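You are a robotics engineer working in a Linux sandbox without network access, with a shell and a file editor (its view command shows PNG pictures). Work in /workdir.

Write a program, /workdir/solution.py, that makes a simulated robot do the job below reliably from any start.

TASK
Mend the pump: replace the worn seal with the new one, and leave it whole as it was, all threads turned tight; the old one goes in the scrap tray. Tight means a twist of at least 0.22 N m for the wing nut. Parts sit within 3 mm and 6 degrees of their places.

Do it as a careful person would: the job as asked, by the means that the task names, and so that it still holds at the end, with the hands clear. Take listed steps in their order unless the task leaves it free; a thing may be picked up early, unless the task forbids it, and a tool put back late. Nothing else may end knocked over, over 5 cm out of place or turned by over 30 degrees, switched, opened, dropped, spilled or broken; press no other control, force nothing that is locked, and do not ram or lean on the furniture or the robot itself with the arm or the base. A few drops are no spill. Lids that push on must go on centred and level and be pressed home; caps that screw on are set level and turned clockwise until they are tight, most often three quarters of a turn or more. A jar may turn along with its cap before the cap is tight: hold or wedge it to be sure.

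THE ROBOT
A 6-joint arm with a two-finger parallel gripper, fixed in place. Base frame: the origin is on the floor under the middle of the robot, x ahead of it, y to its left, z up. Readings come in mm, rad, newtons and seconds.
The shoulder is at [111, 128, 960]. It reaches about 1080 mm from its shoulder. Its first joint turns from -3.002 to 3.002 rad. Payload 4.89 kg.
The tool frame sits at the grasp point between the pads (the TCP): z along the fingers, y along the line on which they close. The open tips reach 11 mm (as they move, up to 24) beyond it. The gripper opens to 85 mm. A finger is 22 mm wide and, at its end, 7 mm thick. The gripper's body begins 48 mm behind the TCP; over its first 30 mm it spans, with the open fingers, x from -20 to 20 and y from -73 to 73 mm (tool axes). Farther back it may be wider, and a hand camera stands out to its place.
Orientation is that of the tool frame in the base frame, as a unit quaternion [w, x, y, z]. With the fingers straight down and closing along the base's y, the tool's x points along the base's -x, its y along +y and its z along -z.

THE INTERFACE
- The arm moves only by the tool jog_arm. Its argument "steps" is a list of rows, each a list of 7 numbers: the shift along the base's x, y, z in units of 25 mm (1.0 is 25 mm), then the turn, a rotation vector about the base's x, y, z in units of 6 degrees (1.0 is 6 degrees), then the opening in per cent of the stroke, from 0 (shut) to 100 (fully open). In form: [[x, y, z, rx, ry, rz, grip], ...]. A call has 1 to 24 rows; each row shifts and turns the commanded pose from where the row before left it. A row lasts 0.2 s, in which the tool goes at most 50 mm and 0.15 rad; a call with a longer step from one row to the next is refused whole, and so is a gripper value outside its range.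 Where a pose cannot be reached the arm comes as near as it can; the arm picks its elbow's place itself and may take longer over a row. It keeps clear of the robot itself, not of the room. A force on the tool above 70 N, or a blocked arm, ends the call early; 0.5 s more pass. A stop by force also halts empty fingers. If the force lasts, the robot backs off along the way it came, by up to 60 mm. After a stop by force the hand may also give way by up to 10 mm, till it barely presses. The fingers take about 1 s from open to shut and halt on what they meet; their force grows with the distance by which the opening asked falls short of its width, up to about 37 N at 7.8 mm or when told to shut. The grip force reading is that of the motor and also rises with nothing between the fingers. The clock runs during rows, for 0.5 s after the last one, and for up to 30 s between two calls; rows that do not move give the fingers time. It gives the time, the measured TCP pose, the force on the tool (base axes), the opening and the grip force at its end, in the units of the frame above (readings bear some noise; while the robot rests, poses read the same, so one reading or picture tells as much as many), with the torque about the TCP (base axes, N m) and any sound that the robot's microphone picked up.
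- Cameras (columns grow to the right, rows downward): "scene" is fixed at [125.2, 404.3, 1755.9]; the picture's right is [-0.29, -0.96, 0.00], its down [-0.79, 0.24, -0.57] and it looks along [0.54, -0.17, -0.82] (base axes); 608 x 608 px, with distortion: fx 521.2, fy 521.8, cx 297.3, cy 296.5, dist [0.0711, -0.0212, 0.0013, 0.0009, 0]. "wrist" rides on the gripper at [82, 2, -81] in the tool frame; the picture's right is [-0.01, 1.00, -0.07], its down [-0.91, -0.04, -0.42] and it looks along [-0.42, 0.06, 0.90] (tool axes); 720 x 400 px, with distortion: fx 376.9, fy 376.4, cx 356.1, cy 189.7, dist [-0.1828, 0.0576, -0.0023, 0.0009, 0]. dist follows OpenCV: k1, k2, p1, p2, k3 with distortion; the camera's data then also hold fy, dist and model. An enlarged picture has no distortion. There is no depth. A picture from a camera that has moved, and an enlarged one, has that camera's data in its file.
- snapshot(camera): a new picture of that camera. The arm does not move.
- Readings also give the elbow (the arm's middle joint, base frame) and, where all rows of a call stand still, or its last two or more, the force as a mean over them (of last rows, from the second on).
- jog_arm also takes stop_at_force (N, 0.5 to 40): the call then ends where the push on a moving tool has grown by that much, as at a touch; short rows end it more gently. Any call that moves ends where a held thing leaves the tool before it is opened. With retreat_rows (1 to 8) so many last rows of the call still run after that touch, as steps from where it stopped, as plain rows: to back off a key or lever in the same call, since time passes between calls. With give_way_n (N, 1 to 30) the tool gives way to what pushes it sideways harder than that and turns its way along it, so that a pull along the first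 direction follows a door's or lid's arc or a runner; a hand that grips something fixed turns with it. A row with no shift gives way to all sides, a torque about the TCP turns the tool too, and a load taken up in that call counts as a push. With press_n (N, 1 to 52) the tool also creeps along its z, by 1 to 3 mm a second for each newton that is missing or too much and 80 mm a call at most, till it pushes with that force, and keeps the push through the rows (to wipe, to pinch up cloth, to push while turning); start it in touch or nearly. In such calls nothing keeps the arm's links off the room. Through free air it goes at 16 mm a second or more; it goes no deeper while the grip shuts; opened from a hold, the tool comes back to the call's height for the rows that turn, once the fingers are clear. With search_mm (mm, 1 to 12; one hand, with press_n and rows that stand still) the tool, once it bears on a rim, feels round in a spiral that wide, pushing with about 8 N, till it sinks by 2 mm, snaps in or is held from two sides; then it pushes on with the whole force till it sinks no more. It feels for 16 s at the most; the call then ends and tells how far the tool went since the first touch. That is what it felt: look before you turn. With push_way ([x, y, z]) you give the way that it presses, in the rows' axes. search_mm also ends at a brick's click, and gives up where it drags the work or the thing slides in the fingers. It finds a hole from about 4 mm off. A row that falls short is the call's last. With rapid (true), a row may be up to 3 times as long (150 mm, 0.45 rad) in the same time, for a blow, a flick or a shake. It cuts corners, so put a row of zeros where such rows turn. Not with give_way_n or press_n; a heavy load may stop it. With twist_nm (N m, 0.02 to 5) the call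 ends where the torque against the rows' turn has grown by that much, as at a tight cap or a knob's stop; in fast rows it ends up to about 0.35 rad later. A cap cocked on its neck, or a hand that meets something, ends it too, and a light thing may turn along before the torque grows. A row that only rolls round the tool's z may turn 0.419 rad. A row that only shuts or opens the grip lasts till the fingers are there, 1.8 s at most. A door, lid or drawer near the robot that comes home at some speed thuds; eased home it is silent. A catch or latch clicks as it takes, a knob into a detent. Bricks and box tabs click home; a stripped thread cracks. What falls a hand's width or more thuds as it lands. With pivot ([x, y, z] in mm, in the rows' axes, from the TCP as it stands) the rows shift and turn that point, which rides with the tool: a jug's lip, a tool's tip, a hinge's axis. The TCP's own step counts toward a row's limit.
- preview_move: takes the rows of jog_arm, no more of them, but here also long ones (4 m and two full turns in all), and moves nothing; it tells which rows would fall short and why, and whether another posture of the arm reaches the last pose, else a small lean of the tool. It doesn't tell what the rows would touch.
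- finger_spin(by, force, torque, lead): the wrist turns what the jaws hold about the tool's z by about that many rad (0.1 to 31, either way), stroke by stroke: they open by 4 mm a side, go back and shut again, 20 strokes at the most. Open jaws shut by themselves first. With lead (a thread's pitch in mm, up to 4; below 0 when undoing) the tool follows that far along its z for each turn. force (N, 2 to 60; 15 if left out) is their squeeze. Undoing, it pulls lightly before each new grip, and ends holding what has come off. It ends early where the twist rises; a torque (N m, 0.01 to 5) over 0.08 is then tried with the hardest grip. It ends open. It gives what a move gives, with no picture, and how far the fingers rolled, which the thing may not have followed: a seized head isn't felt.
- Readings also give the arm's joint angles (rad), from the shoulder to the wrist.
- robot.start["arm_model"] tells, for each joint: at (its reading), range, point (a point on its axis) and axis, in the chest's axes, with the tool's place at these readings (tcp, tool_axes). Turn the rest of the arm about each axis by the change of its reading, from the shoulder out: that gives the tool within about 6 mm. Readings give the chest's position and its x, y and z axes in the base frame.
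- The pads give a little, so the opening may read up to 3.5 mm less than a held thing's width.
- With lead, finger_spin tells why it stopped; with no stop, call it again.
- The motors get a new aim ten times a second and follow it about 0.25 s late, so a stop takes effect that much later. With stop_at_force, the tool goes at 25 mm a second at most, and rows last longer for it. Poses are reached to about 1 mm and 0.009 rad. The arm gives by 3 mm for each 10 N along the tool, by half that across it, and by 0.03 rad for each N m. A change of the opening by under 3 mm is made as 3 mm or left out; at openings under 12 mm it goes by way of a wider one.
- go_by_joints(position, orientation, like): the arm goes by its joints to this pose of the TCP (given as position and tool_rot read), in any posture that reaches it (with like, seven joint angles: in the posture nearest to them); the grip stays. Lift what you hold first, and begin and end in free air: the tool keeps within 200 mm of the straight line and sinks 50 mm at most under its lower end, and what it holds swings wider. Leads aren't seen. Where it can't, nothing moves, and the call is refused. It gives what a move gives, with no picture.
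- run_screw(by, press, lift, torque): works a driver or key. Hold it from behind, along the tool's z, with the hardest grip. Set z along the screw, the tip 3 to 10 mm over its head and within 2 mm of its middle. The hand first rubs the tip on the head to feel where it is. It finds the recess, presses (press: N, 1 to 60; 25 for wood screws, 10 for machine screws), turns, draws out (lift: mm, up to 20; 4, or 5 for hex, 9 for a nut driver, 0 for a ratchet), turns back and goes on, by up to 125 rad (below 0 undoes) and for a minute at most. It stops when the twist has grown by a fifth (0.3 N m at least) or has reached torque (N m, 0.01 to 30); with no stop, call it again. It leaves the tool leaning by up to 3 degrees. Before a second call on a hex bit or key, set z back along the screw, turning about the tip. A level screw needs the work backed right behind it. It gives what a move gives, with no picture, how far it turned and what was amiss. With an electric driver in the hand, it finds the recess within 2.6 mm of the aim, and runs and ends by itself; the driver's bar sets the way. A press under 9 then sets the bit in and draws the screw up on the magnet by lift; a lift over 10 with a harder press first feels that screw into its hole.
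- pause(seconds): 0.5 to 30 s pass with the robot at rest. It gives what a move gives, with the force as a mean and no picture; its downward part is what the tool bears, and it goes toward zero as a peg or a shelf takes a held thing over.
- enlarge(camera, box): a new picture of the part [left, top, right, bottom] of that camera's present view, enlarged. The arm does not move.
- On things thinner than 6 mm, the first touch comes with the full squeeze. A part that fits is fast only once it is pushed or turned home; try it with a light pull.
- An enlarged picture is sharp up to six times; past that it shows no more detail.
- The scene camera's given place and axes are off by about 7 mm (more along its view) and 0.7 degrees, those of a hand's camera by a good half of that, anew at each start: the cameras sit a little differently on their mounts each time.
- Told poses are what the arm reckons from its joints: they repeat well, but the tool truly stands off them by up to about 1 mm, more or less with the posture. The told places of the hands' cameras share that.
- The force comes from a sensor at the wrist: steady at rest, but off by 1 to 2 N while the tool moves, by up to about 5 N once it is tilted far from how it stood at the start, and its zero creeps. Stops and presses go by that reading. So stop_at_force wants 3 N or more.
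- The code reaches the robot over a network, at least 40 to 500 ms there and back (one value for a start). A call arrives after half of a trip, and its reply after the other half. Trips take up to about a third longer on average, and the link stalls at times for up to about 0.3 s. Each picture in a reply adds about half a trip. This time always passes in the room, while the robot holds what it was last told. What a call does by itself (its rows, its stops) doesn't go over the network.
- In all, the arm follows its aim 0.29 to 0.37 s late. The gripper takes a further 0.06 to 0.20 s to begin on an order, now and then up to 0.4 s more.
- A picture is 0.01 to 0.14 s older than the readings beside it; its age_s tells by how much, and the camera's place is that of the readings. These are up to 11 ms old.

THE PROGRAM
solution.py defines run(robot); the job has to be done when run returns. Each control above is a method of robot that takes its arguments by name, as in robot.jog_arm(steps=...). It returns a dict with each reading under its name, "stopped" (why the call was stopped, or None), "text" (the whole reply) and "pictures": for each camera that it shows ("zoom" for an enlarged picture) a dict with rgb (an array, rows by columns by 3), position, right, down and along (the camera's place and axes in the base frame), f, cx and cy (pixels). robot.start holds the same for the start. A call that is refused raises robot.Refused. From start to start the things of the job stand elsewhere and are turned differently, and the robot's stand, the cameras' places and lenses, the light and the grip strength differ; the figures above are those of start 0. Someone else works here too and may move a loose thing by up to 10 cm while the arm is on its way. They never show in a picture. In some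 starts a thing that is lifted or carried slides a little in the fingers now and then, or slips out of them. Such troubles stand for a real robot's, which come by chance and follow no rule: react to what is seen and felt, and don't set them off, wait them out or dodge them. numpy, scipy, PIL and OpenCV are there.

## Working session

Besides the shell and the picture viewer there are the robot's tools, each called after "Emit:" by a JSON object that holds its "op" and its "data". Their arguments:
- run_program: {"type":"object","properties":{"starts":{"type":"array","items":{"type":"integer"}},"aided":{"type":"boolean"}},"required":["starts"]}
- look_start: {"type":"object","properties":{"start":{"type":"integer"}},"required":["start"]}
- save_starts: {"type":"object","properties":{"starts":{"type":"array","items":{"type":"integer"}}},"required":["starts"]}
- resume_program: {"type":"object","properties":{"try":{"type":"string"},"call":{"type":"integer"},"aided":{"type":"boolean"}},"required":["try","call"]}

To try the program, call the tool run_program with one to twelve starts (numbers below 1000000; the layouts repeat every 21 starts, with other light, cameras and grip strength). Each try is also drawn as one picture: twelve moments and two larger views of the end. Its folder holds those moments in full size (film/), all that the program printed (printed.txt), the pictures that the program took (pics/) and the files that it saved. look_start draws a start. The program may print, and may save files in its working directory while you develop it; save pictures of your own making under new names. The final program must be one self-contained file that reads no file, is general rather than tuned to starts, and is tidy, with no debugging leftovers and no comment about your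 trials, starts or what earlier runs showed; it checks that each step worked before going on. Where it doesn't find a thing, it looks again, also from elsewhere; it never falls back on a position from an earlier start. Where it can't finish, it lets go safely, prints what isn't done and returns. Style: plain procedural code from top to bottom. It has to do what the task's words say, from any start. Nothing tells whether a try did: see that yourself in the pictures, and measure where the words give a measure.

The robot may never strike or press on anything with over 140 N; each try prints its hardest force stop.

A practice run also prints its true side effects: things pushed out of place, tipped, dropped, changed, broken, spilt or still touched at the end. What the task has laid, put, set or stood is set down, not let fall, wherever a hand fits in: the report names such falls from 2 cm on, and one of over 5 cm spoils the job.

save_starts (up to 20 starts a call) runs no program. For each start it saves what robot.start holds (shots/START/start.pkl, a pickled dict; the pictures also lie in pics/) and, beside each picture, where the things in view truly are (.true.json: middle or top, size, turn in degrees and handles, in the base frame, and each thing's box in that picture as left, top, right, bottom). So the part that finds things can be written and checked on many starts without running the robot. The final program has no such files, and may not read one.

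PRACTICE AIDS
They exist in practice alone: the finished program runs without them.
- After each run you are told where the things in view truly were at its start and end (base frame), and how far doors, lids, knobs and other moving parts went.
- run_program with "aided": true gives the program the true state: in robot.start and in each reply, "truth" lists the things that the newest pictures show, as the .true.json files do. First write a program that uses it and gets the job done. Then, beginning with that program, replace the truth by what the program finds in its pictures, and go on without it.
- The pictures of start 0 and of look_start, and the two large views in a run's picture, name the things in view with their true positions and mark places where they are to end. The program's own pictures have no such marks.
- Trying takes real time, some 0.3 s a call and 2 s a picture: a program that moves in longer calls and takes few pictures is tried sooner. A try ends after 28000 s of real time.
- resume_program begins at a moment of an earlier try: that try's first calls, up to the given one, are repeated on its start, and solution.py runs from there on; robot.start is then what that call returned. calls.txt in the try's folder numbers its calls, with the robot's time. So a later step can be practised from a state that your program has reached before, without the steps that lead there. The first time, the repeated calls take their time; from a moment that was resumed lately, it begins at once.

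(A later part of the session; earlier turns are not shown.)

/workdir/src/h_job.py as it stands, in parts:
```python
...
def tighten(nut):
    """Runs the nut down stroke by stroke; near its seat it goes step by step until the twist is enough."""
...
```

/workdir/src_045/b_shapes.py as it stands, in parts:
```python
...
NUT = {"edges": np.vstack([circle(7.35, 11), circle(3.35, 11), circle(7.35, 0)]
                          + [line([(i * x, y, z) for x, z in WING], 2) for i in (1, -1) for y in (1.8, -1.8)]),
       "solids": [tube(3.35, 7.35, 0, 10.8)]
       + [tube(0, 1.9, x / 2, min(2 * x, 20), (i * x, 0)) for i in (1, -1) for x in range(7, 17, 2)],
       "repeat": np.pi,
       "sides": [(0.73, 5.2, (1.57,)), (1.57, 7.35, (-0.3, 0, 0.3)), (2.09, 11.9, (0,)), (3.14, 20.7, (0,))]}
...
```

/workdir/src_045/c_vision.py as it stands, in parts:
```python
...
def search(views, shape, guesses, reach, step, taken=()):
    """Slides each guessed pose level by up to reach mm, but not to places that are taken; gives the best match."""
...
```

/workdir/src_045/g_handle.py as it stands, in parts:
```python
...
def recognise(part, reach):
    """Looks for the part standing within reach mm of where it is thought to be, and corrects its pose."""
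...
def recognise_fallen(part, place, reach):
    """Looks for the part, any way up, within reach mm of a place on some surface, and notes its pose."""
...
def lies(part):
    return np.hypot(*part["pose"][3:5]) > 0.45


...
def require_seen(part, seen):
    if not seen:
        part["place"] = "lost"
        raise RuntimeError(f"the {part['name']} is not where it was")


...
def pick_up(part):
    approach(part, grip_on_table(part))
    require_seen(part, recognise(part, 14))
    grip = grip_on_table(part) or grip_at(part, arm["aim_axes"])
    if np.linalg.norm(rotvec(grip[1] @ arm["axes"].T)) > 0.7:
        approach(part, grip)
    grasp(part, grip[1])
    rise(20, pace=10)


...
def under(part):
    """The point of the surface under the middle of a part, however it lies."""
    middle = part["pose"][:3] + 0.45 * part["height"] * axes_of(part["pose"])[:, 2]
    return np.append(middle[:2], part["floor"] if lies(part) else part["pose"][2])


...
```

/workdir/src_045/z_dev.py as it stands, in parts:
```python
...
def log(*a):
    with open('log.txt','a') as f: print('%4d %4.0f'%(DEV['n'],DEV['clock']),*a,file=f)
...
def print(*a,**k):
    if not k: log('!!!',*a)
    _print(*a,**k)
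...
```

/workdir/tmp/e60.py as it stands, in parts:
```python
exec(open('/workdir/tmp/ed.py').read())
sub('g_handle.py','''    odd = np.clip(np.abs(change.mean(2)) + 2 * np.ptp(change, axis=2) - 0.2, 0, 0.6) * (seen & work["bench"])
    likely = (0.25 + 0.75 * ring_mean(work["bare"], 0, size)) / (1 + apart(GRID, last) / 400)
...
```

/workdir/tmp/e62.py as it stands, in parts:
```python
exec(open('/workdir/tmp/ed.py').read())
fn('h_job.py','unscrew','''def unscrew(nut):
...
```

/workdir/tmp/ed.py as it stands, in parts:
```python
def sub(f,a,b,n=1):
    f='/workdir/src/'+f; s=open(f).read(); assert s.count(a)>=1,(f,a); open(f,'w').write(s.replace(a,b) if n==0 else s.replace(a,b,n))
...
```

```bash
cd /workdir && cat > tmp/e65.py <<'E'
exec(open('/workdir/tmp/ed.py').read())
sub('g_handle.py','''    require_seen(part, recognise(part, 14))
    grip = grip_on_table''','''    # From afar, a nut on its wings looks much like one on its foot.
    require_seen(part, (part["shape"] is NUT and recognise_fallen(part, under(part), 14)) or recognise(part, 14))
    if lies(part):
        raise RuntimeError(f"the {part['name']} is not on its foot")
    grip = grip_on_table''')
E
python3 tmp/e65.py; grep CHECKPOINT runs/054_start134/log.txt | tail -5; grep -E '!!!|HOLD|ONPUMP' runs/054_start134/log.txt | awk '$1>140 && $1<180 || $1>445 && $1<483' | cut -c1-175; tmp/L 054_134 476 481 150; echo /workdir/runs/054_start134/ck14.pkl > tmp/resume.txt; echo 'del STEPS[15:]' > tmp/x_c.py; sh build.sh tmp/x_c.py
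```

```text
 451  886 === CHECKPOINT 13 call 451 rt 927 fit and tighten the third wing nut
 630 1228 === CHECKPOINT 14 call 630 rt 1315 fit and tighten the second wing nut
 842 1652 === CHECKPOINT 15 call 842 rt 1800 fit and tighten the first wing nut
 940 1843 === CHECKPOINT 16 call 940 rt 2098 make sure that the worn seal is still in the scrap tray
 944 1848 === CHECKPOINT 17 call 944 rt 2101 end
 146  333   HOLD second wing nut True [-0.63  0.2  26.24] [ 0.36 -0.39] est [741.67 -12.09 943.06] true ([742.0, -12.0, 953.0], 139.0, 0, 943.0)
 149  341 !!! While trying to take off the second wing nut: the second wing nut slipped out of the fingers.
 154  347 !!! found second wing nut [914.02 130.99 749.03] 35 ([910.0, 132.0, 758.0], 165.0, 180, 748.0)
 158  360 !!! found second wing nut [911.17 131.31 749.03] 180 ([910.0, 132.0, 758.0], 165.0, 180, 748.0)
 167  381   HOLD second wing nut True [-7.    0.52 23.83] [29.89  0.18] est [866.04 142.96 788.83] true ([862.0, 142.0, 797.0], 13.0, 149, 779.0)
 175  395 !!! found second wing nut [872.14 145.38 749.03] 0 ([869.0, 145.0, 758.0], 14.0, 180, 748.0)
 448  883   ONPUMP casing True [0. 0. 0.] ([787.0, -47.0, 907.0], -64.0, 0, 866.0)
 461  905   HOLD third wing nut True [-0.34 -0.29 25.76] [-0.18  0.25] est [671.99 131.42 749.04] true ([671.0, 132.0, 758.0], -15.0, 0, 748.0)
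 464  912 !!! While trying to fit and tighten the third wing nut: the third wing nut slipped out of the fingers.
 469  917   ONPUMP third wing nut False [-50.41 105.33  49.43] ([729.0, 21.0, 758.0], -14.0, 0, 748.0)
 472  921 !!! found third wing nut [729.56  20.78 749.03] 0 ([729.0, 21.0, 758.0], -14.0, 0, 748.0)
 476  935 !!! found third wing nut [730.07  20.16 749.03] 0 ([729.0, 21.0, 758.0], -14.0, 0, 748.0)
 481  946 !!! While trying to fit and tighten the third wing nut: the third wing nut slipped out of the fingers.
 476 935 CERT NUT 476 [730.07 20.16 749.03] tilt 0 cert 0.84
 476 935 CERT NUT 476 [730.07 20.16 749.03] tilt 0 cert 0.84
 476 935 !!! found third wing nut [730.07 20.16 749.03] 0 ([729.0,21.0,758.0],-14.0,0,748.0)
 477 938 reaches<touches [727. 28.1 783.7] ln 25.7 rl 1.08 F [-1.8,0.8,0.3] T [-0.09,-0.18,0.05] w 46.0 
 478 940 reaches<touches [726.8 28.3 777.4] ln 25.8 rl 1.07 F [-1.4,0.0,-0.3] T [-0.03,-0.16,0.05] w 46.0 
 479 942 set_opening<rearrange [726.7 28.4 777.4] ln 25.8 rl 1.07 F [-1.45,0.25,-0.31] T [-0.03,-0.16,0.06] w 13.7 
 480 943 reaches<rise [726.4 28.4 797.7] ln 25.6 rl 1.07 F [-1.2,0.3,-1.1] T [-0.09,-0.14,0.02] w 13.7 
 481 946 reaches<draw_back [714. 54.4 857.9] ln 25.8 rl 1.12 F [-1.2,0.3,-0.9] T [-0.09,-0.14,0.03] w 0.0 stopped in row 8: the held thing left the to
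 481 946 !!! While trying to fit and tighten the third wing nut: the third wing nut slipped out of the fingers.
```

Emit:
{"op": "resume_program", "data": {"try": "054_start134", "call": 630, "aided": true}}

```text
start 134: the program ran to its end; ended at 1575 s after 167 calls; force stops 0; side effects: none; picture: runs/055_start134/film.png
truly, at the start (base frame, mm): pool pump motor middle [794.0, -43.0, 839.0], turned -64.0 degrees; new seal middle [991.0, -116.0, 757.0], turned -22.0 degrees; brass impeller middle [791.0, -45.0, 908.0], turned -64.0 degrees; pump casing middle [786.0, -47.0, 907.0], turned -64.0 degrees; wing nut middle [844.0, -19.0, 931.0], turned 56.0 degrees; wing nut middle [742.0, -12.0, 932.0], turned -49.0 degrees; wing nut middle [787.0, -103.0, 930.0], turned -64.0 degrees; tray top [738.0, 338.0, 752.0], turned -61.0 degrees
truly, at the end (base frame, mm): pool pump motor middle [795.0, -43.0, 839.0], turned -64.0 degrees; brass impeller middle [792.0, -45.0, 908.0], turned -63.0 degrees; pump casing middle [787.0, -47.0, 907.0], turned -64.0 degrees; wing nut middle [787.0, 128.0, 758.0], turned 165.0 degrees; wing nut middle [742.0, -12.0, 930.0], turned -69.0 degrees; wing nut middle [788.0, -104.0, 930.0], turned 89.0 degrees; worn seal middle [738.0, 337.0, 759.0], turned -75.0 degrees; tray top [738.0, 338.0, 752.0], turned -61.0 degrees; seal card middle [975.0, -108.0, 749.0], turned -28.0 degrees; scrap tray middle [738.0, 338.0, 761.0], turned -61.0 degrees; pump leaflet middle [1119.0, 144.0, 878.0], turned -50.0 degrees
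truly, parts that move: white mailer right inner wall turns from 90 (shut) to 0 (open) degrees: 0 at the start, 0 to 0 on the way, 0 at the end; white mailer right wall top turns from 90 (shut) to 0 (open) degrees: 0 at the start, 0 to 0 on the way, 0 at the end; white mailer right outer wall turns from 90 (shut) to 0 (open) degrees: 0 at the start, 0 to 0 on the way, 0 at the end; white mailer right back ear turns from 90 (shut) to 0 (open) degrees: 0 at the start, 0 to 0 on the way, 0 at the end; white mailer right lid wing turns from 90 (shut) to 0 (open) degrees: 0 at the start, 0 to 0 on the way, 0 at the end
While trying to fit and tighten the second wing nut: the second wing nut is not on its foot.
While trying to fit and tighten the second wing nut: the second wing nut slipped out of the fingers.
The second wing nut is tight at 0.43 N m.
The pump is mended.
```

```bash
cd /workdir && grep -E '!!!|HOLD' runs/055_start134/log.txt | cut -c1-170;  grep -E '!!!' runs/054_start137/log.txt | head -6 | cut -c1-170; grep -B14 'TIGHT second' runs/054_start139/log.txt | cut -c1-170
```

```text
 635 1243 !!! found second wing nut [860.83 142.71 749.03] 180 ([860.0, 143.0, 758.0], -4.0, 180, 748.0)
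 635 1243 !!! While trying to fit and tighten the second wing nut: the second wing nut is not on its foot.
 640 1260 !!! found second wing nut [860.47 142.47 749.03] 179 ([860.0, 143.0, 758.0], -4.0, 180, 748.0)
 649 1282   HOLD second wing nut False [ 0.38  0.22 24.17] [30.09 -0.  ] est [683.63 124.42 788.8 ] true ([682.0, 119.0, 797.0], 162.0, 148, 784.0)
 657 1294 !!! found second wing nut [677.34 109.83 749.03] 92 ([677.0, 111.0, 755.0], 163.0, 90, 743.0)
 661 1309 !!! found second wing nut [677.82 110.14 749.03] 90 ([677.0, 111.0, 755.0], 163.0, 90, 743.0)
 666 1320 !!! While trying to fit and tighten the second wing nut: the second wing nut slipped out of the fingers.
 672 1330 !!! found second wing nut [685.87 119.06 749.03] 91 ([685.0, 120.0, 755.0], 179.0, 90, 743.0)
 676 1344 !!! found second wing nut [685.87 119.42 749.03] 91 ([685.0, 120.0, 755.0], 179.0, 90, 743.0)
 685 1363   HOLD second wing nut True [-19.44   0.15  22.77] [53.5   0.25] est [706.79 138.52 789.05] true ([705.0, 137.0, 800.0], 166.0, 21, 786.0)
 693 1377 !!! found second wing nut [704.31 133.61 749.03] 0 ([704.0, 134.0, 758.0], 168.0, 0, 748.0)
 697 1388 !!! found second wing nut [704.43 134.06 749.03] 0 ([704.0, 134.0, 758.0], 168.0, 0, 748.0)
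 705 1398   HOLD second wing nut True [-0.39 -0.26 25.36] [0.   0.28] est [704.49 133.01 749.04] true ([703.0, 133.0, 758.0], 168.0, 0, 748.0)
 710 1408   HOLD second wing nut True [ 0.08  0.16 25.36] [-0.13  0.04] est [743.77 -13.47 957.94] true ([744.0, -13.0, 967.0], -23.0, 0, 957.0)
 796 1573 !!! The second wing nut is tight at 0.43 N m.
 797 1575 !!! The pump is mended.
 127  337 !!! While trying to take off the second wing nut: the second wing nut slipped out of the fingers.
 132  343 !!! found second wing nut [716.87 348.12 742.19] 90 ([717.0, 347.0, 748.0], -61.0, 90, 737.0)
 136  363 !!! found second wing nut [715.78 348.57 742.19] 91 ([717.0, 347.0, 748.0], -61.0, 90, 737.0)
 154  401 !!! found second wing nut [602.31 402.27 742.19] 92 ([603.0, 401.0, 748.0], 20.0, 90, 737.0)
 158  418 !!! found second wing nut [602.28 401.31 742.19] 91 ([603.0, 401.0, 748.0], 20.0, 90, 737.0)
 176  460 !!! found second wing nut [589.18 353.72 742.19] 0 ([590.0, 353.0, 752.0], -172.0, 0, 742.0)
 593 1071 reaches<move<grip_hub [708.7 241.  933.4] ln 0.1 rl -3.02 F [-0.6, 0.0, 0.0] T [-0.02, -0.07, 0.04] w 30.4 
 594 1073 set_opening<grip_hub<take_new_grip [708.7 240.7 933.5] ln 0.1 rl -3.02 F [-0.35, -0.26, 0.09] T [0.0, -0.09, 0.04] w 12.4 
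 595 1074 turn_nut<tighten<tighten [708.7 240.6 933.5] ln 0.2 rl -2.64 F [-0.4, -0.3, 0.0] T [0.0, -0.03, 0.09] w 12.4 
 596 1076 turn_nut<tighten<tighten [708.6 240.5 933.4] ln 0.1 rl -2.27 F [-0.1, -0.1, 0.1] T [-0.05, 0.03, 0.09] w 12.4 
 597 1077 turn_nut<tighten<tighten [708.3 240.4 933.3] ln 0.1 rl -1.89 F [-0.4, 0.0, -0.1] T [-0.02, -0.03, 0.11] w 12.4 
 598 1078 turn_nut<tighten<tighten [708.2 240.3 933.3] ln 0.1 rl -1.50 F [-0.8, 0.1, 0.0] T [-0.03, -0.04, 0.1] w 12.4 
 599 1080 turn_nut<tighten<tighten [708.1 240.4 933.2] ln 0.2 rl -1.13 F [-2.0, -0.2, 1.1] T [-0.05, -0.09, 0.13] w 12.4 
 600 1081 turn_nut<tighten<tighten [708.  240.4 933.2] ln 0.1 rl -0.75 F [-0.1, 0.4, -0.2] T [-0.14, -0.08, 0.19] w 12.4 
 601 1082 turn_nut<tighten<tighten [708.  240.4 933.2] ln 0.1 rl -0.65 F [0.6, 0.2, -0.2] T [-0.08, -0.02, 0.26] w 12.4 
 602 1083 turn_nut<tighten<tighten [708.  240.5 933.2] ln 0.0 rl -0.54 F [-0.8, 0.2, 0.2] T [0.11, -0.11, 0.25] w 12.4 
 603 1084 turn_nut<tighten<tighten [708.  240.5 933.1] ln 0.0 rl -0.45 F [-0.1, 0.0, 0.6] T [-0.04, 0.13, 0.29] w 12.4 
 604 1086 turn_nut<tighten<tighten [708.  240.5 933.1] ln 0.0 rl -0.34 F [-1.3, 0.5, -0.1] T [0.05, -0.13, 0.17] w 12.4 
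 605 1087 turn_nut<tighten<tighten [707.9 240.6 933.1] ln 0.1 rl -0.25 F [-0.5, -0.4, 0.0] T [0.18, 0.07, 0.33] w 12.4 
 606 1088 turn_nut<tighten<tighten [708.  240.6 933.2] ln 0.0 rl -0.15 F [-0.3, -0.3, -0.4] T [0.14, -0.09, 0.6] w 12.8 
 606 1088   TIGHT second wing nut 0.57 est -0.9
```

```bash
cd /workdir && cat > tmp/t66.py <<'E'
import re,glob,numpy as np
out=[]
for d in sorted(glob.glob('/workdir/runs/0[3-9]*/log.txt')):
    r=d.split('/')[-2]
    if r<'037': continue
    seq=[]
    for l in open(d):
        m=re.search(r'^\s*(\d+).*turn_nut<(stroke<)?tighten.* rl (\S+) .* T \[\S+ \S+ (\S+)\]',l)
        if m: seq.append((float(m[3]),float(m[4]),int(m[1])))
        m=re.search(r'TIGHT (\w+) wing nut (\S+)',l)
        if m:
            s=np.array(seq); s[:,1]-=s[-1,1]-float(m[2]); out.append((np.sort(s[-4:-1,1])[1],r,s[-7:])); seq=[]
out.sort(key=lambda o:o[0]); print(len(out),np.percentile([o[0] for o in out],[0,5,25,50,75]))
for o in out[:14]: print(o[1],int(o[2][-1,2]),' '.join('%.2f:%.2f'%tuple(x[:2]) for x in o[2]))
E
python3 tmp/t66.py
```

```text
136 [0.02 0.1  0.24 0.26 0.3 ]
039_start84 679 -2.26:0.01 -1.88:0.03 -1.50:0.01 -1.12:0.02 -0.74:0.02 -0.37:0.05 0.01:0.41
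054_start131 674 -1.11:0.05 -0.73:0.04 -0.36:0.04 0.03:0.02 0.41:0.02 0.78:0.09 1.16:0.46
037_start70 720 -2.26:0.04 -1.87:0.04 -1.50:0.04 -1.12:0.04 -0.73:0.14 -0.65:0.03 -0.27:0.56
037_start77 573 -2.26:0.04 -1.88:0.03 -1.50:0.06 -1.12:0.04 -0.74:0.09 -0.36:0.05 0.01:0.41
042_start95 738 -1.51:0.04 -1.13:0.03 -0.74:0.03 -0.37:0.01 0.01:0.07 0.39:0.18 0.49:0.38
042_start98 703 -2.26:0.04 -1.88:0.05 -1.50:0.04 -1.12:0.05 -0.74:0.08 -0.36:0.32 -0.27:0.40
037_start72 551 -1.88:0.05 -1.49:0.11 -1.39:0.08 -1.01:0.10 -0.63:0.10 -0.26:0.10 0.12:0.38
042_start93 549 -1.50:0.07 -1.12:0.09 -0.74:0.11 -0.64:0.03 -0.26:0.10 0.12:0.30 0.22:0.37
054_start133 450 -1.89:0.04 -1.51:0.06 -1.12:0.06 -0.74:0.13 -0.64:0.04 -0.28:0.34 -0.16:0.39
039_start89 667 0.22:0.25 0.31:0.32 0.43:0.24 0.52:0.20 0.62:0.15 0.72:0.08 1.09:0.37
042_start103 698 -1.50:0.08 -1.12:0.09 -0.74:0.26 -0.64:0.17 -0.54:0.26 -0.44:0.17 -0.35:0.41
039_start90 581 -2.06:0.15 -1.96:0.08 -1.58:0.17 -1.48:0.14 -1.38:0.17 -1.29:0.32 -1.18:0.43
054_start132 661 -2.26:0.11 -2.16:0.09 -1.77:0.11 -1.68:0.12 -1.58:0.18 -1.48:0.30 -1.38:0.41
042_start99 738 -1.88:0.05 -1.50:0.04 -1.11:0.04 -0.74:0.14 -0.64:0.19 -0.54:0.31 -0.44:0.37
```

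```bash
cd /workdir && cat > solution.py <<'E'
def run(robot):
    def go(tag, rows, **k):
        r = robot.jog_arm(steps=rows, **k)
        s = robot.enlarge(camera="wrist", box=[300, 160, 460, 320])
        nuts = [t for t in s["truth"] if t["name"] == "wing nut"]
        nut = min(nuts, key=lambda t: abs(t["centre"][0] - r["position"][0]) + abs(t["centre"][1] - r["position"][1]), default={})
        print(tag, r["wrist_torque"][2], r["width"], r["joint angles"][6], nut.get("yaw"), end=" | ")
    Z = [0, 0, 0, 0, 0, 0, 0]
    go("rest", [Z, Z])
    go("rest", [Z, Z])
    for i in range(12):
        go("ccw", [[0, 0, 0, 0, 0, 0.3, 0]])
E
```

```text
(no output)
```

Emit:
{"op": "resume_program", "data": {"try": "039_start84", "call": 679, "aided": true}}

```text
start 84: the program ran to its end; ended at 1276 s after 28 calls; force stops 0; side effects: pp nut0 is still touched; picture: runs/056_start84/film.png
truly, at the start (base frame, mm): pool pump motor middle [609.0, 415.0, 838.0], turned -69.0 degrees; new seal middle [873.0, 371.0, 752.0], turned 120.0 degrees; pump casing middle [600.0, 412.0, 910.0], turned -69.0 degrees; wing nut middle [664.0, 436.0, 935.0], turned -69.0 degrees; wing nut middle [557.0, 454.0, 936.0], turned 61.0 degrees; wing nut middle [595.0, 352.0, 935.0], turned -69.0 degrees; tray top [722.0, 578.0, 746.0], turned -50.0 degrees
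truly, at the end (base frame, mm): pool pump motor middle [609.0, 415.0, 838.0], turned -69.0 degrees; brass impeller middle [605.0, 414.0, 911.0], turned -69.0 degrees; pump casing middle [600.0, 413.0, 910.0], turned -70.0 degrees; wing nut middle [664.0, 436.0, 935.0], turned 51.0 degrees; wing nut middle [557.0, 454.0, 935.0], turned 57.0 degrees; wing nut middle [595.0, 352.0, 935.0], turned 16.0 degrees; worn seal middle [722.0, 579.0, 753.0], turned -60.0 degrees; tray top [722.0, 579.0, 746.0], turned -50.0 degrees; scrap tray middle [722.0, 579.0, 754.0], turned -50.0 degrees; seal card middle [863.0, 353.0, 743.0], turned -6.0 degrees; pump leaflet middle [968.0, 676.0, 875.0], turned -29.0 degrees
truly, parts that move: white mailer right inner wall turns from 90 (shut) to 0 (open) degrees: 0 at the start, 0 to 0 on the way, 0 at the end; white mailer right wall top turns from 90 (shut) to 0 (open) degrees: 0 at the start, 0 to 0 on the way, 0 at the end; white mailer right back ear turns from 90 (shut) to 0 (open) degrees: 0 at the start, 0 to 0 on the way, 0 at the end; white mailer right outer wall turns from 90 (shut) to 0 (open) degrees: 0 at the start, 0 to 0 on the way, 0 at the end; white mailer right front ear turns from 90 (shut) to 0 (open) degrees: -0 at the start, -0 to -0 on the way, -0 at the end; white mailer right lid wing turns from 90 (shut) to 0 (open) degrees: 0 at the start, 0 to 0 on the way, 0 at the end
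rest 0.25 13.9 0.019 48.0 | rest 0.2 13.9 0.021 48.0 | ccw -0.06 13.9 -0.003 48.0 | ccw -0.17 13.9 -0.031 48.0 | ccw -0.17 13.9 -0.063 49.0 | ccw -0.21 14.5 -0.093 49.0 | ccw -0.25 14.5 -0.122 49.0 | ccw -0.24 14.5 -0.155 49.0 | ccw -0.21 14.8 -0.188 50.0 | ccw -0.2 14.8 -0.22 50.0 | ccw -0.15 14.8 -0.251 50.0 | ccw -0.15 14.8 -0.283 50.0 | ccw -0.16 14.8 -0.316 51.0 | ccw -0.13 14.8 -0.351 51.0 |
```

```bash
cd /workdir && python3 - <<'E'
s=open('/workdir/solution.py').read()
s=s[:s.index('    go("rest"')]+'''    go("rest", [Z, Z])
    for i in range(22):
        t = go("cw", [[0, 0, 0, 0, 0, -0.6, 0]])
        if t > 0.36:
            if go("rest", [Z, Z]) > 0.45:
                break
'''
s=s.replace('end=" | ")\n','end=" | ")\n        return r["wrist_torque"][2]\n')
open('/workdir/solution.py','w').write(s)
E
cat solution.py | head -20
```

```text
def run(robot):
    def go(tag, rows, **k):
        r = robot.jog_arm(steps=rows, **k)
        s = robot.enlarge(camera="wrist", box=[300, 160, 460, 320])
        nuts = [t for t in s["truth"] if t["name"] == "wing nut"]
        nut = min(nuts, key=lambda t: abs(t["centre"][0] - r["position"][0]) + abs(t["centre"][1] - r["position"][1]), default={})
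        print(tag, r["wrist_torque"][2], r["width"], r["joint angles"][6], nut.get("yaw"), end=" | ")
        return r["wrist_torque"][2]
    Z = [0, 0, 0, 0, 0, 0, 0]
    go("rest", [Z, Z])
    for i in range(22):
        t = go("cw", [[0, 0, 0, 0, 0, -0.6, 0]])
        if t > 0.36:
            if go("rest", [Z, Z]) > 0.45:
                break
```

Emit:
{"op": "resume_program", "data": {"try": "039_start84", "call": 679, "aided": true}}

```text
start 84: the program ran to its end; ended at 1275 s after 26 calls; force stops 0; side effects: pp nut0 is still touched; picture: runs/057_start84/film.png
truly, at the start (base frame, mm): pool pump motor middle [609.0, 415.0, 838.0], turned -69.0 degrees; new seal middle [873.0, 371.0, 752.0], turned 120.0 degrees; pump casing middle [600.0, 412.0, 910.0], turned -69.0 degrees; wing nut middle [664.0, 436.0, 935.0], turned -69.0 degrees; wing nut middle [557.0, 454.0, 936.0], turned 61.0 degrees; wing nut middle [595.0, 352.0, 935.0], turned -69.0 degrees; tray top [722.0, 578.0, 746.0], turned -50.0 degrees
truly, at the end (base frame, mm): pool pump motor middle [609.0, 415.0, 838.0], turned -70.0 degrees; brass impeller middle [605.0, 414.0, 911.0], turned -69.0 degrees; pump casing middle [600.0, 413.0, 910.0], turned -70.0 degrees; wing nut middle [664.0, 436.0, 935.0], turned 29.0 degrees; wing nut middle [557.0, 454.0, 935.0], turned 57.0 degrees; wing nut middle [595.0, 352.0, 935.0], turned 16.0 degrees; worn seal middle [722.0, 579.0, 753.0], turned -60.0 degrees; tray top [722.0, 579.0, 746.0], turned -50.0 degrees; scrap tray middle [722.0, 579.0, 754.0], turned -50.0 degrees; seal card middle [863.0, 353.0, 743.0], turned -6.0 degrees; pump leaflet middle [968.0, 676.0, 875.0], turned -29.0 degrees
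rest 0.25 13.9 0.019 48.0 | cw 0.44 13.9 0.073 45.0 | rest 0.25 13.9 0.079 45.0 | cw 0.48 13.9 0.133 42.0 | rest 0.3 13.9 0.138 42.0 | cw 0.52 13.9 0.197 39.0 | rest 0.29 13.9 0.204 38.0 | cw 0.58 14.5 0.257 36.0 | rest 0.35 14.5 0.264 35.0 | cw 0.64 14.5 0.318 32.0 | rest 0.4 14.5 0.325 32.0 | cw 0.77 14.5 0.375 29.0 | rest 0.48 14.5 0.387 29.0 |
```

```bash
cd /workdir && cat src/[a-y]_*.py > solution.py && python3 -c "import ast;ast.parse(open('solution.py').read())" && python3 -m pyflakes solution.py 2>&1 | head; cp solution.py final_058.py; rm -rf src_058; cp -r src src_058; diff final_045.py solution.py; grep -nE 'open\(|pickle|truth|DEV|log\(' solution.py | grep -v np.log; wc -l solution.py; awk 'length>122' solution.py | wc -l; df -h /workdir | tail -1
```

```text
python3.13: No module named pyflakes
1235c1235,1238
<     require_seen(part, recognise(part, 14))
---
>     # From afar, a nut on its wings looks much like one on its foot.
>     require_seen(part, (part["shape"] is NUT and recognise_fallen(part, under(part), 14)) or recognise(part, 14))
>     if lies(part):
>         raise RuntimeError(f"the {part['name']} is not on its foot")
1531,1533c1534,1536
<     for _ in range(12):
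<         stroke(nut, -ROLL_LIMIT)
<         if nut["pose"][2] > seat_of(nut)[2] + 4.5 and comes_off():
---
>     for again in range(13):
>         height = nut["pose"][2] - seat_of(nut)[2]
>         if height > 4.5 and comes_off():
1539c1542,1548
<         take_new_grip(nut, ROLL_LIMIT)
---
>         if again:
>             take_new_grip(nut, ROLL_LIMIT)
>         # Off its seat a nut turns freely. One that binds would swing the pump round, so it is eased in again.
>         if height < 3:
>             stroke(nut, -ROLL_LIMIT)
>         elif not stroke(nut, -ROLL_LIMIT, pace=0.3 if again else 0.13, twist_nm=0.2):
>             turn_nut(nut, ROLL_LIMIT, 0.26, press_n=5)
1721 solution.py
1
/dev/vda        252G   17G   65G  21% /
```

Emit:
{"op": "run_program", "data": {"starts": [140,141,142,143,144,145,146,147,148,149,150,151]}}

```text
start 140: the program ran to its end; ended at 1235 s after 670 calls; force stops 0; side effects: none; picture: runs/058_start140/film.png
truly, at the start (base frame, mm): pool pump motor middle [767.0, 447.0, 823.0], turned -123.0 degrees; new seal middle [892.0, 237.0, 745.0], turned -47.0 degrees; pump casing middle [760.0, 452.0, 888.0], turned -123.0 degrees; wing nut middle [811.0, 418.0, 912.0], turned 55.0 degrees; wing nut middle [767.0, 505.0, 910.0], turned -123.0 degrees; wing nut middle [713.0, 424.0, 910.0], turned -123.0 degrees; tray top [618.0, 591.0, 740.0], turned -55.0 degrees
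truly, at the end (base frame, mm): pool pump motor middle [767.0, 447.0, 823.0], turned -124.0 degrees; pump casing middle [760.0, 452.0, 888.0], turned -124.0 degrees; wing nut middle [811.0, 418.0, 910.0], turned -137.0 degrees; wing nut middle [768.0, 506.0, 910.0], turned 54.0 degrees; wing nut middle [713.0, 425.0, 910.0], turned 22.0 degrees; worn seal middle [619.0, 590.0, 747.0], turned -60.0 degrees; tray top [618.0, 591.0, 740.0], turned -55.0 degrees; scrap tray middle [618.0, 591.0, 748.0], turned -55.0 degrees; carbon brush box middle [422.0, 791.0, 745.0], turned -48.0 degrees; bearing box middle [272.0, 726.0, 745.0], turned -70.0 degrees
truly, parts that move: white mailer right inner wall turns from 90 (shut) to 0 (open) degrees: 0 at the start, 0 to 0 on the way, 0 at the end; white mailer right wall top turns from 90 (shut) to 0 (open) degrees: 0 at the start, 0 to 0 on the way, 0 at the end; white mailer right outer wall turns from 90 (shut) to 0 (open) degrees: 0 at the start, 0 to 0 on the way, 0 at the end; white mailer right front ear turns from 90 (shut) to 0 (open) degrees: -0 at the start, -0 to -0 on the way, -0 at the end; white mailer right back ear turns from 90 (shut) to 0 (open) degrees: 0 at the start, 0 to 0 on the way, 0 at the end
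The third wing nut is tight at 0.41 N m.
While trying to fit and tighten the second wing nut: the second wing nut is not where it was.
The second wing nut is tight at 0.52 N m.
The first wing nut is tight at 0.44 N m.
The pump is mended.

start 141: the program ran to its end; ended at 1962 s after 968 calls; force stops 0; side effects: none; picture: runs/058_start141/film.png
truly, at the start (base frame, mm): pool pump motor middle [791.0, -22.0, 831.0], turned 4.0 degrees; new seal middle [1009.0, -6.0, 746.0], turned -100.0 degrees; brass impeller middle [792.0, -26.0, 902.0], turned 4.0 degrees; pump casing middle [792.0, -31.0, 901.0], turned 4.0 degrees; wing nut middle [788.0, 35.0, 927.0], turned 33.0 degrees; wing nut middle [741.0, -60.0, 928.0], turned 19.0 degrees; wing nut middle [847.0, -53.0, 927.0], turned 147.0 degrees; tray top [721.0, 380.0, 741.0], turned -77.0 degrees
truly, at the end (base frame, mm): pool pump motor middle [792.0, -23.0, 831.0], turned 3.0 degrees; brass impeller middle [792.0, -27.0, 902.0], turned 4.0 degrees; pump casing middle [792.0, -33.0, 901.0], turned 3.0 degrees; wing nut middle [788.0, 34.0, 926.0], turned -132.0 degrees; wing nut middle [846.0, -54.0, 926.0], turned -171.0 degrees; wing nut middle [741.0, -61.0, 926.0], turned 49.0 degrees; worn seal middle [720.0, 378.0, 748.0], turned 105.0 degrees; tray top [721.0, 380.0, 741.0], turned -77.0 degrees; scrap tray middle [721.0, 380.0, 749.0], turned -77.0 degrees; bearing box middle [482.0, 582.0, 746.0], turned -113.0 degrees
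truly, parts that move: white mailer right inner wall turns from 90 (shut) to 0 (open) degrees: 0 at the start, 0 to 0 on the way, 0 at the end; white mailer right lid wing turns from 90 (shut) to 0 (open) degrees: 0 at the start, 0 to 0 on the way, 0 at the end; white mailer right back ear turns from 90 (shut) to 0 (open) degrees: 0 at the start, 0 to 0 on the way, 0 at the end; white mailer right wall top turns from 90 (shut) to 0 (open) degrees: 0 at the start, 0 to 0 on the way, 0 at the end; white mailer right outer wall turns from 90 (shut) to 0 (open) degrees: 0 at the start, 0 to 0 on the way, 0 at the end
While trying to bring the new seal within reach: the new seal slipped out of the fingers.
While trying to take off the third wing nut: the third wing nut slipped out of the fingers.
While trying to take off the third wing nut: the third wing nut was not found.
While trying to take off the impeller: the impeller slipped out of the fingers.
While trying to fit the new seal: the new seal is not where it was.
The third wing nut is tight at 0.39 N m.
While trying to fit and tighten the second wing nut: the second wing nut is not where it was.
The second wing nut is tight at 0.39 N m.
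The first wing nut is tight at 0.42 N m.
The pump is mended.

start 142: the program ran to its end; ended at 1369 s after 740 calls; force stops 0; side effects: none; picture: runs/058_start142/film.png
truly, at the start (base frame, mm): pool pump motor middle [812.0, -248.0, 832.0], turned -119.0 degrees; new seal middle [784.0, -598.0, 753.0], turned -74.0 degrees; pump casing middle [805.0, -244.0, 898.0], turned -119.0 degrees; wing nut middle [859.0, -274.0, 922.0], turned -18.0 degrees; wing nut middle [808.0, -189.0, 922.0], turned -46.0 degrees; wing nut middle [760.0, -276.0, 920.0], turned -119.0 degrees; tray top [918.0, -53.0, 748.0], turned -90.0 degrees
truly, at the end (base frame, mm): pool pump motor middle [812.0, -247.0, 832.0], turned -120.0 degrees; pump casing middle [805.0, -242.0, 898.0], turned -121.0 degrees; wing nut middle [859.0, -274.0, 921.0], turned -149.0 degrees; wing nut middle [809.0, -188.0, 921.0], turned 22.0 degrees; wing nut middle [760.0, -274.0, 920.0], turned -6.0 degrees; worn seal middle [920.0, -52.0, 755.0], turned -104.0 degrees; tray top [918.0, -53.0, 748.0], turned -90.0 degrees; scrap tray middle [918.0, -53.0, 757.0], turned -90.0 degrees; bearing box middle [800.0, 246.0, 752.0], turned -73.0 degrees
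truly, parts that move: white mailer right inner wall turns from 90 (shut) to 0 (open) degrees: 0 at the start, 0 to 0 on the way, 0 at the end; white mailer right wall top turns from 90 (shut) to 0 (open) degrees: 0 at the start, 0 to 0 on the way, 0 at the end; white mailer right outer wall turns from 90 (shut) to 0 (open) degrees: 0 at the start, 0 to 0 on the way, 0 at the end; white mailer right front ear turns from 90 (shut) to 0 (open) degrees: -0 at the start, -0 to -0 on the way, -0 at the end; white mailer right back ear turns from 90 (shut) to 0 (open) degrees: 0 at the start, 0 to 0 on the way, 0 at the end
The third wing nut is tight at 0.44 N m.
The second wing nut is tight at 0.45 N m.
The first wing nut is tight at 0.41 N m.
The pump is mended.

start 143: the program ran to its end; ended at 1195 s after 675 calls; force stops 0; side effects: none; picture: runs/058_start143/film.png
truly, at the start (base frame, mm): pool pump motor middle [866.0, 197.0, 839.0], turned -5.0 degrees; new seal middle [1102.0, 175.0, 756.0], turned -172.0 degrees; pump casing middle [865.0, 188.0, 908.0], turned -5.0 degrees; wing nut middle [871.0, 254.0, 932.0], turned -5.0 degrees; wing nut middle [811.0, 169.0, 933.0], turned 79.0 degrees; wing nut middle [915.0, 159.0, 933.0], turned -79.0 degrees; tray top [785.0, 353.0, 751.0], turned 77.0 degrees
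truly, at the end (base frame, mm): pool pump motor middle [866.0, 198.0, 839.0], turned -5.0 degrees; pump casing middle [865.0, 190.0, 908.0], turned -5.0 degrees; wing nut middle [871.0, 254.0, 932.0], turned -122.0 degrees; wing nut middle [811.0, 169.0, 932.0], turned -104.0 degrees; wing nut middle [915.0, 160.0, 932.0], turned 18.0 degrees; worn seal middle [784.0, 353.0, 758.0], turned -75.0 degrees; tray top [785.0, 353.0, 751.0], turned 77.0 degrees; scrap tray middle [785.0, 353.0, 759.0], turned 77.0 degrees; pump leaflet middle [1120.0, 427.0, 875.0], turned -48.0 degrees
truly, parts that move: white mailer right inner wall turns from 90 (shut) to 0 (open) degrees: 0 at the start, 0 to 0 on the way, 0 at the end; white mailer right wall top turns from 90 (shut) to 0 (open) degrees: 0 at the start, 0 to 0 on the way, 0 at the end
The third wing nut is tight at 0.42 N m.
The second wing nut is tight at 0.37 N m.
The first wing nut is tight at 0.38 N m.
The pump is mended.

start 144: the program ran to its end; ended at 1159 s after 660 calls; force stops 0; side effects: none; picture: runs/058_start144/film.png
truly, at the start (base frame, mm): pool pump motor middle [826.0, -195.0, 822.0], turned -86.0 degrees; new seal middle [871.0, -408.0, 746.0], turned -63.0 degrees; pump casing middle [817.0, -195.0, 886.0], turned -86.0 degrees; wing nut middle [878.0, -192.0, 909.0], turned 137.0 degrees; wing nut middle [792.0, -149.0, 908.0], turned 2.0 degrees; wing nut middle [798.0, -244.0, 908.0], turned -86.0 degrees; tray top [905.0, 141.0, 741.0], turned -99.0 degrees
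truly, at the end (base frame, mm): pool pump motor middle [826.0, -195.0, 822.0], turned -87.0 degrees; pump casing middle [817.0, -195.0, 886.0], turned -87.0 degrees; wing nut middle [878.0, -192.0, 908.0], turned -117.0 degrees; wing nut middle [792.0, -149.0, 908.0], turned -117.0 degrees; wing nut middle [797.0, -245.0, 908.0], turned 24.0 degrees; worn seal middle [905.0, 141.0, 748.0], turned -90.0 degrees; tray top [905.0, 141.0, 741.0], turned -99.0 degrees; scrap tray middle [905.0, 141.0, 749.0], turned -99.0 degrees; carbon brush box middle [792.0, 456.0, 746.0], turned -102.0 degrees
While trying to fit the casing: the casing is not where it was.
The third wing nut is tight at 0.39 N m.
The second wing nut is tight at 0.41 N m.
The first wing nut is tight at 0.43 N m.
The pump is mended.

start 145: the program ran to its end; ended at 1397 s after 845 calls; force stops 0; side effects: none; picture: runs/058_start145/film.png
truly, at the start (base frame, mm): pool pump motor middle [696.0, 403.0, 824.0], turned -11.0 degrees; new seal middle [867.0, 238.0, 748.0], turned -123.0 degrees; brass impeller middle [695.0, 399.0, 889.0], turned -11.0 degrees; pump casing middle [694.0, 395.0, 888.0], turned -11.0 degrees; wing nut middle [705.0, 454.0, 911.0], turned 17.0 degrees; wing nut middle [643.0, 381.0, 911.0], turned -124.0 degrees; wing nut middle [737.0, 364.0, 910.0], turned -11.0 degrees; tray top [504.0, 646.0, 743.0], turned -33.0 degrees
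truly, at the end (base frame, mm): pool pump motor middle [696.0, 405.0, 824.0], turned -10.0 degrees; brass impeller middle [695.0, 402.0, 889.0], turned -9.0 degrees; pump casing middle [694.0, 398.0, 888.0], turned -10.0 degrees; wing nut middle [705.0, 456.0, 910.0], turned 90.0 degrees; wing nut middle [643.0, 383.0, 910.0], turned 87.0 degrees; wing nut middle [737.0, 366.0, 910.0], turned 43.0 degrees; worn seal middle [505.0, 645.0, 750.0], turned -45.0 degrees; tray top [504.0, 646.0, 743.0], turned -33.0 degrees; scrap tray middle [504.0, 646.0, 751.0], turned -33.0 degrees; carbon brush box middle [214.0, 765.0, 748.0], turned -31.0 degrees
While trying to take off the impeller: the impeller slipped out of the fingers.
While trying to fit and tighten the third wing nut: the third wing nut sits askew in the fingers.
The third wing nut is tight at 0.37 N m.
The second wing nut is tight at 0.42 N m.
The first wing nut is tight at 0.37 N m.
The pump is mended.

start 146: the program ran to its end; ended at 1347 s after 685 calls; force stops 0; side effects: none; picture: runs/058_start146/film.png
truly, at the start (base frame, mm): pool pump motor middle [731.0, 471.0, 831.0], turned -101.0 degrees; new seal middle [918.0, 149.0, 749.0], turned -49.0 degrees; pump casing middle [723.0, 473.0, 899.0], turned -101.0 degrees; wing nut middle [785.0, 460.0, 922.0], turned -101.0 degrees; wing nut middle [709.0, 527.0, 922.0], turned -101.0 degrees; wing nut middle [689.0, 427.0, 922.0], turned -101.0 degrees; tray top [545.0, 613.0, 744.0], turned -40.0 degrees; bearing box middle [188.0, 668.0, 761.0], turned -96.0 degrees
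truly, at the end (base frame, mm): pool pump motor middle [731.0, 471.0, 831.0], turned -101.0 degrees; pump casing middle [722.0, 474.0, 899.0], turned -102.0 degrees; wing nut middle [785.0, 460.0, 922.0], turned 149.0 degrees; wing nut middle [709.0, 528.0, 922.0], turned 165.0 degrees; wing nut middle [689.0, 428.0, 922.0], turned 133.0 degrees; worn seal middle [544.0, 613.0, 751.0], turned -45.0 degrees; tray top [545.0, 613.0, 744.0], turned -40.0 degrees; scrap tray middle [545.0, 613.0, 752.0], turned -40.0 degrees; carbon brush box middle [325.0, 780.0, 749.0], turned -6.0 degrees; bearing box middle [188.0, 668.0, 761.0], turned -96.0 degrees
The third wing nut is tight at 0.43 N m.
The second wing nut is tight at 0.45 N m.
The first wing nut is tight at 0.38 N m.
The pump is mended.

start 147: the program ran to its end; ended at 1181 s after 649 calls; force stops 0; side effects: none; picture: runs/058_start147/film.png
truly, at the start (base frame, mm): pool pump motor middle [609.0, 415.0, 838.0], turned -69.0 degrees; new seal middle [874.0, 371.0, 752.0], turned 120.0 degrees; pump casing middle [600.0, 412.0, 910.0], turned -69.0 degrees; wing nut middle [664.0, 436.0, 935.0], turned -69.0 degrees; wing nut middle [557.0, 454.0, 936.0], turned 61.0 degrees; wing nut middle [595.0, 352.0, 935.0], turned -69.0 degrees; tray top [722.0, 578.0, 746.0], turned -50.0 degrees
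truly, at the end (base frame, mm): pool pump motor middle [609.0, 415.0, 838.0], turned -69.0 degrees; pump casing middle [600.0, 412.0, 910.0], turned -70.0 degrees; wing nut middle [664.0, 436.0, 935.0], turned -138.0 degrees; wing nut middle [557.0, 454.0, 935.0], turned -129.0 degrees; wing nut middle [595.0, 352.0, 935.0], turned 4.0 degrees; worn seal middle [722.0, 579.0, 753.0], turned -60.0 degrees; tray top [722.0, 578.0, 746.0], turned -50.0 degrees; scrap tray middle [722.0, 578.0, 754.0], turned -50.0 degrees; pump leaflet middle [968.0, 676.0, 875.0], turned -29.0 degrees; seal card middle [863.0, 353.0, 743.0], turned -6.0 degrees
truly, parts that move: white mailer right inner wall turns from 90 (shut) to 0 (open) degrees: 0 at the start, 0 to 0 on the way, 0 at the end; white mailer right wall top turns from 90 (shut) to 0 (open) degrees: 0 at the start, 0 to 0 on the way, 0 at the end; white mailer right outer wall turns from 90 (shut) to 0 (open) degrees: 0 at the start, 0 to 0 on the way, 0 at the end; white mailer right front ear turns from 90 (shut) to 0 (open) degrees: -0 at the start, -0 to -0 on the way, -0 at the end; white mailer right back ear turns from 90 (shut) to 0 (open) degrees: 0 at the start, 0 to 0 on the way, 0 at the end
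The third wing nut is tight at 0.37 N m.
The second wing nut is tight at 0.40 N m.
The first wing nut is tight at 0.37 N m.
The pump is mended.

start 148: the program ran to its end; ended at 1096 s after 635 calls; force stops 0; side effects: none; picture: runs/058_start148/film.png
truly, at the start (base frame, mm): pool pump motor middle [805.0, 371.0, 835.0], turned -69.0 degrees; new seal middle [889.0, 147.0, 755.0], turned -42.0 degrees; pump casing middle [796.0, 368.0, 903.0], turned -69.0 degrees; wing nut middle [856.0, 391.0, 928.0], turned 122.0 degrees; wing nut middle [756.0, 407.0, 926.0], turned -69.0 degrees; wing nut middle [792.0, 312.0, 928.0], turned 73.0 degrees; tray top [621.0, 509.0, 749.0], turned -52.0 degrees
truly, at the end (base frame, mm): pool pump motor middle [805.0, 371.0, 835.0], turned -69.0 degrees; pump casing middle [796.0, 368.0, 903.0], turned -69.0 degrees; wing nut middle [856.0, 391.0, 926.0], turned -32.0 degrees; wing nut middle [756.0, 406.0, 926.0], turned 161.0 degrees; wing nut middle [792.0, 312.0, 926.0], turned -63.0 degrees; worn seal middle [621.0, 509.0, 756.0], turned -60.0 degrees; tray top [621.0, 509.0, 749.0], turned -52.0 degrees; scrap tray middle [621.0, 509.0, 757.0], turned -52.0 degrees; carbon brush box middle [396.0, 758.0, 774.0], turned 65.0 degrees
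truly, parts that move: white mailer right inner wall turns from 90 (shut) to 0 (open) degrees: 0 at the start, 0 to 0 on the way, 0 at the end; white mailer right lid wing turns from 90 (shut) to 0 (open) degrees: 0 at the start, 0 to 0 on the way, 0 at the end; white mailer right back ear turns from 90 (shut) to 0 (open) degrees: 0 at the start, 0 to 0 on the way, 0 at the end; white mailer right wall top turns from 90 (shut) to 0 (open) degrees: 0 at the start, 0 to 0 on the way, 0 at the end; white mailer right outer wall turns from 90 (shut) to 0 (open) degrees: 0 at the start, 0 to 0 on the way, 0 at the end
The third wing nut is tight at 0.42 N m.
While trying to fit and tighten the second wing nut: the second wing nut is not where it was.
The second wing nut is tight at 0.37 N m.
The first wing nut is tight at 0.46 N m.
The pump is mended.

start 149: the program ran to its end; ended at 1211 s after 701 calls; force stops 0; side effects: none; picture: runs/058_start149/film.png
truly, at the start (base frame, mm): pool pump motor middle [865.0, 303.0, 830.0], turned -34.0 degrees; new seal middle [888.0, 85.0, 752.0], turned 147.0 degrees; pump casing middle [860.0, 296.0, 895.0], turned -34.0 degrees; wing nut middle [894.0, 347.0, 917.0], turned 120.0 degrees; wing nut middle [807.0, 304.0, 918.0], turned -131.0 degrees; wing nut middle [888.0, 250.0, 918.0], turned -58.0 degrees; tray top [652.0, 215.0, 747.0], turned -155.0 degrees
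truly, at the end (base frame, mm): pool pump motor middle [865.0, 303.0, 830.0], turned -34.0 degrees; pump casing middle [859.0, 296.0, 895.0], turned -34.0 degrees; wing nut middle [894.0, 347.0, 917.0], turned -91.0 degrees; wing nut middle [806.0, 304.0, 917.0], turned 92.0 degrees; wing nut middle [888.0, 250.0, 917.0], turned 62.0 degrees; worn seal middle [652.0, 215.0, 754.0], turned -75.0 degrees; tray top [652.0, 215.0, 747.0], turned -155.0 degrees; scrap tray middle [652.0, 215.0, 755.0], turned -155.0 degrees; seal card middle [899.0, 101.0, 744.0], turned -58.0 degrees
While trying to fit the spring: the spring is not where it was.
The third wing nut is tight at 0.37 N m.
The second wing nut is tight at 0.40 N m.
The first wing nut is tight at 0.42 N m.
The pump is mended.

start 150: the program ran to its end; ended at 1189 s after 659 calls; force stops 0; side effects: none; picture: runs/058_start150/film.png
truly, at the start (base frame, mm): pool pump motor middle [845.0, -21.0, 823.0], turned -45.0 degrees; new seal middle [1038.0, -3.0, 741.0], turned 116.0 degrees; pump casing middle [838.0, -27.0, 893.0], turned -45.0 degrees; wing nut middle [885.0, 19.0, 916.0], turned -45.0 degrees; wing nut middle [784.0, -8.0, 916.0], turned -45.0 degrees; wing nut middle [858.0, -81.0, 916.0], turned -45.0 degrees; tray top [771.0, 205.0, 735.0], turned 0.0 degrees
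truly, at the end (base frame, mm): pool pump motor middle [845.0, -21.0, 823.0], turned -45.0 degrees; pump casing middle [839.0, -27.0, 893.0], turned -45.0 degrees; wing nut middle [885.0, 19.0, 916.0], turned 155.0 degrees; wing nut middle [784.0, -8.0, 916.0], turned 124.0 degrees; wing nut middle [858.0, -81.0, 916.0], turned 120.0 degrees; worn seal middle [770.0, 204.0, 742.0], turned -90.0 degrees; tray top [771.0, 205.0, 735.0], turned 0.0 degrees; scrap tray middle [771.0, 205.0, 743.0], turned 0.0 degrees; pump leaflet middle [1135.0, 199.0, 863.0], turned -55.0 degrees; seal card middle [1026.0, 0.0, 732.0], turned -49.0 degrees
The third wing nut is tight at 0.40 N m.
The second wing nut is tight at 0.43 N m.
The first wing nut is tight at 0.37 N m.
The pump is mended.

start 151: the program ran to its end; ended at 1210 s after 749 calls; force stops 0; side effects: none; picture: runs/058_start151/film.png
truly, at the start (base frame, mm): pool pump motor middle [805.0, 426.0, 824.0], turned -72.0 degrees; new seal middle [1007.0, 194.0, 750.0], turned -42.0 degrees; pump casing middle [797.0, 424.0, 886.0], turned -72.0 degrees; wing nut middle [853.0, 442.0, 907.0], turned -72.0 degrees; wing nut middle [762.0, 461.0, 908.0], turned -35.0 degrees; wing nut middle [790.0, 373.0, 908.0], turned -41.0 degrees; tray top [658.0, 577.0, 746.0], turned -44.0 degrees
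truly, at the end (base frame, mm): pool pump motor middle [805.0, 425.0, 824.0], turned -74.0 degrees; pump casing middle [797.0, 423.0, 886.0], turned -74.0 degrees; wing nut middle [853.0, 439.0, 907.0], turned 84.0 degrees; wing nut middle [763.0, 461.0, 907.0], turned 98.0 degrees; wing nut middle [789.0, 372.0, 907.0], turned 65.0 degrees; worn seal middle [660.0, 575.0, 752.0], turned -60.0 degrees; tray top [658.0, 577.0, 746.0], turned -44.0 degrees; scrap tray middle [658.0, 577.0, 754.0], turned -44.0 degrees; bearing box middle [316.0, 655.0, 750.0], turned -88.0 degrees; carbon brush box middle [376.0, 834.0, 760.0], turned -36.0 degrees
While trying to take off the casing: the casing slipped out of the fingers.
The third wing nut is tight at 0.37 N m.
The second wing nut is tight at 0.51 N m.
The first wing nut is tight at 0.45 N m.
The pump is mended.
```

```bash
cd /workdir && md5sum solution.py final_058.py && wc -l solution.py && python -c "import ast;ast.parse(open('solution.py').read());print('ok')" && ls runs | tail -15 && ls runs/058_start141 && grep -nE "open\(|truth|pickle|imwrite|\.save\(|np\.load|os\.|TODO|debug" solution.py
```

```text
b85c8cffff081b5ae7ffd618c79d1d72  solution.py
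b85c8cffff081b5ae7ffd618c79d1d72  final_058.py
1721 solution.py
ok
055_start134
056_start84
057_start84
058_start140
058_start141
058_start142
058_start143
058_start144
058_start145
058_start146
058_start147
058_start148
058_start149
058_start150
058_start151
calls.txt
film
film.png
pics
printed.txt
solution.py
```

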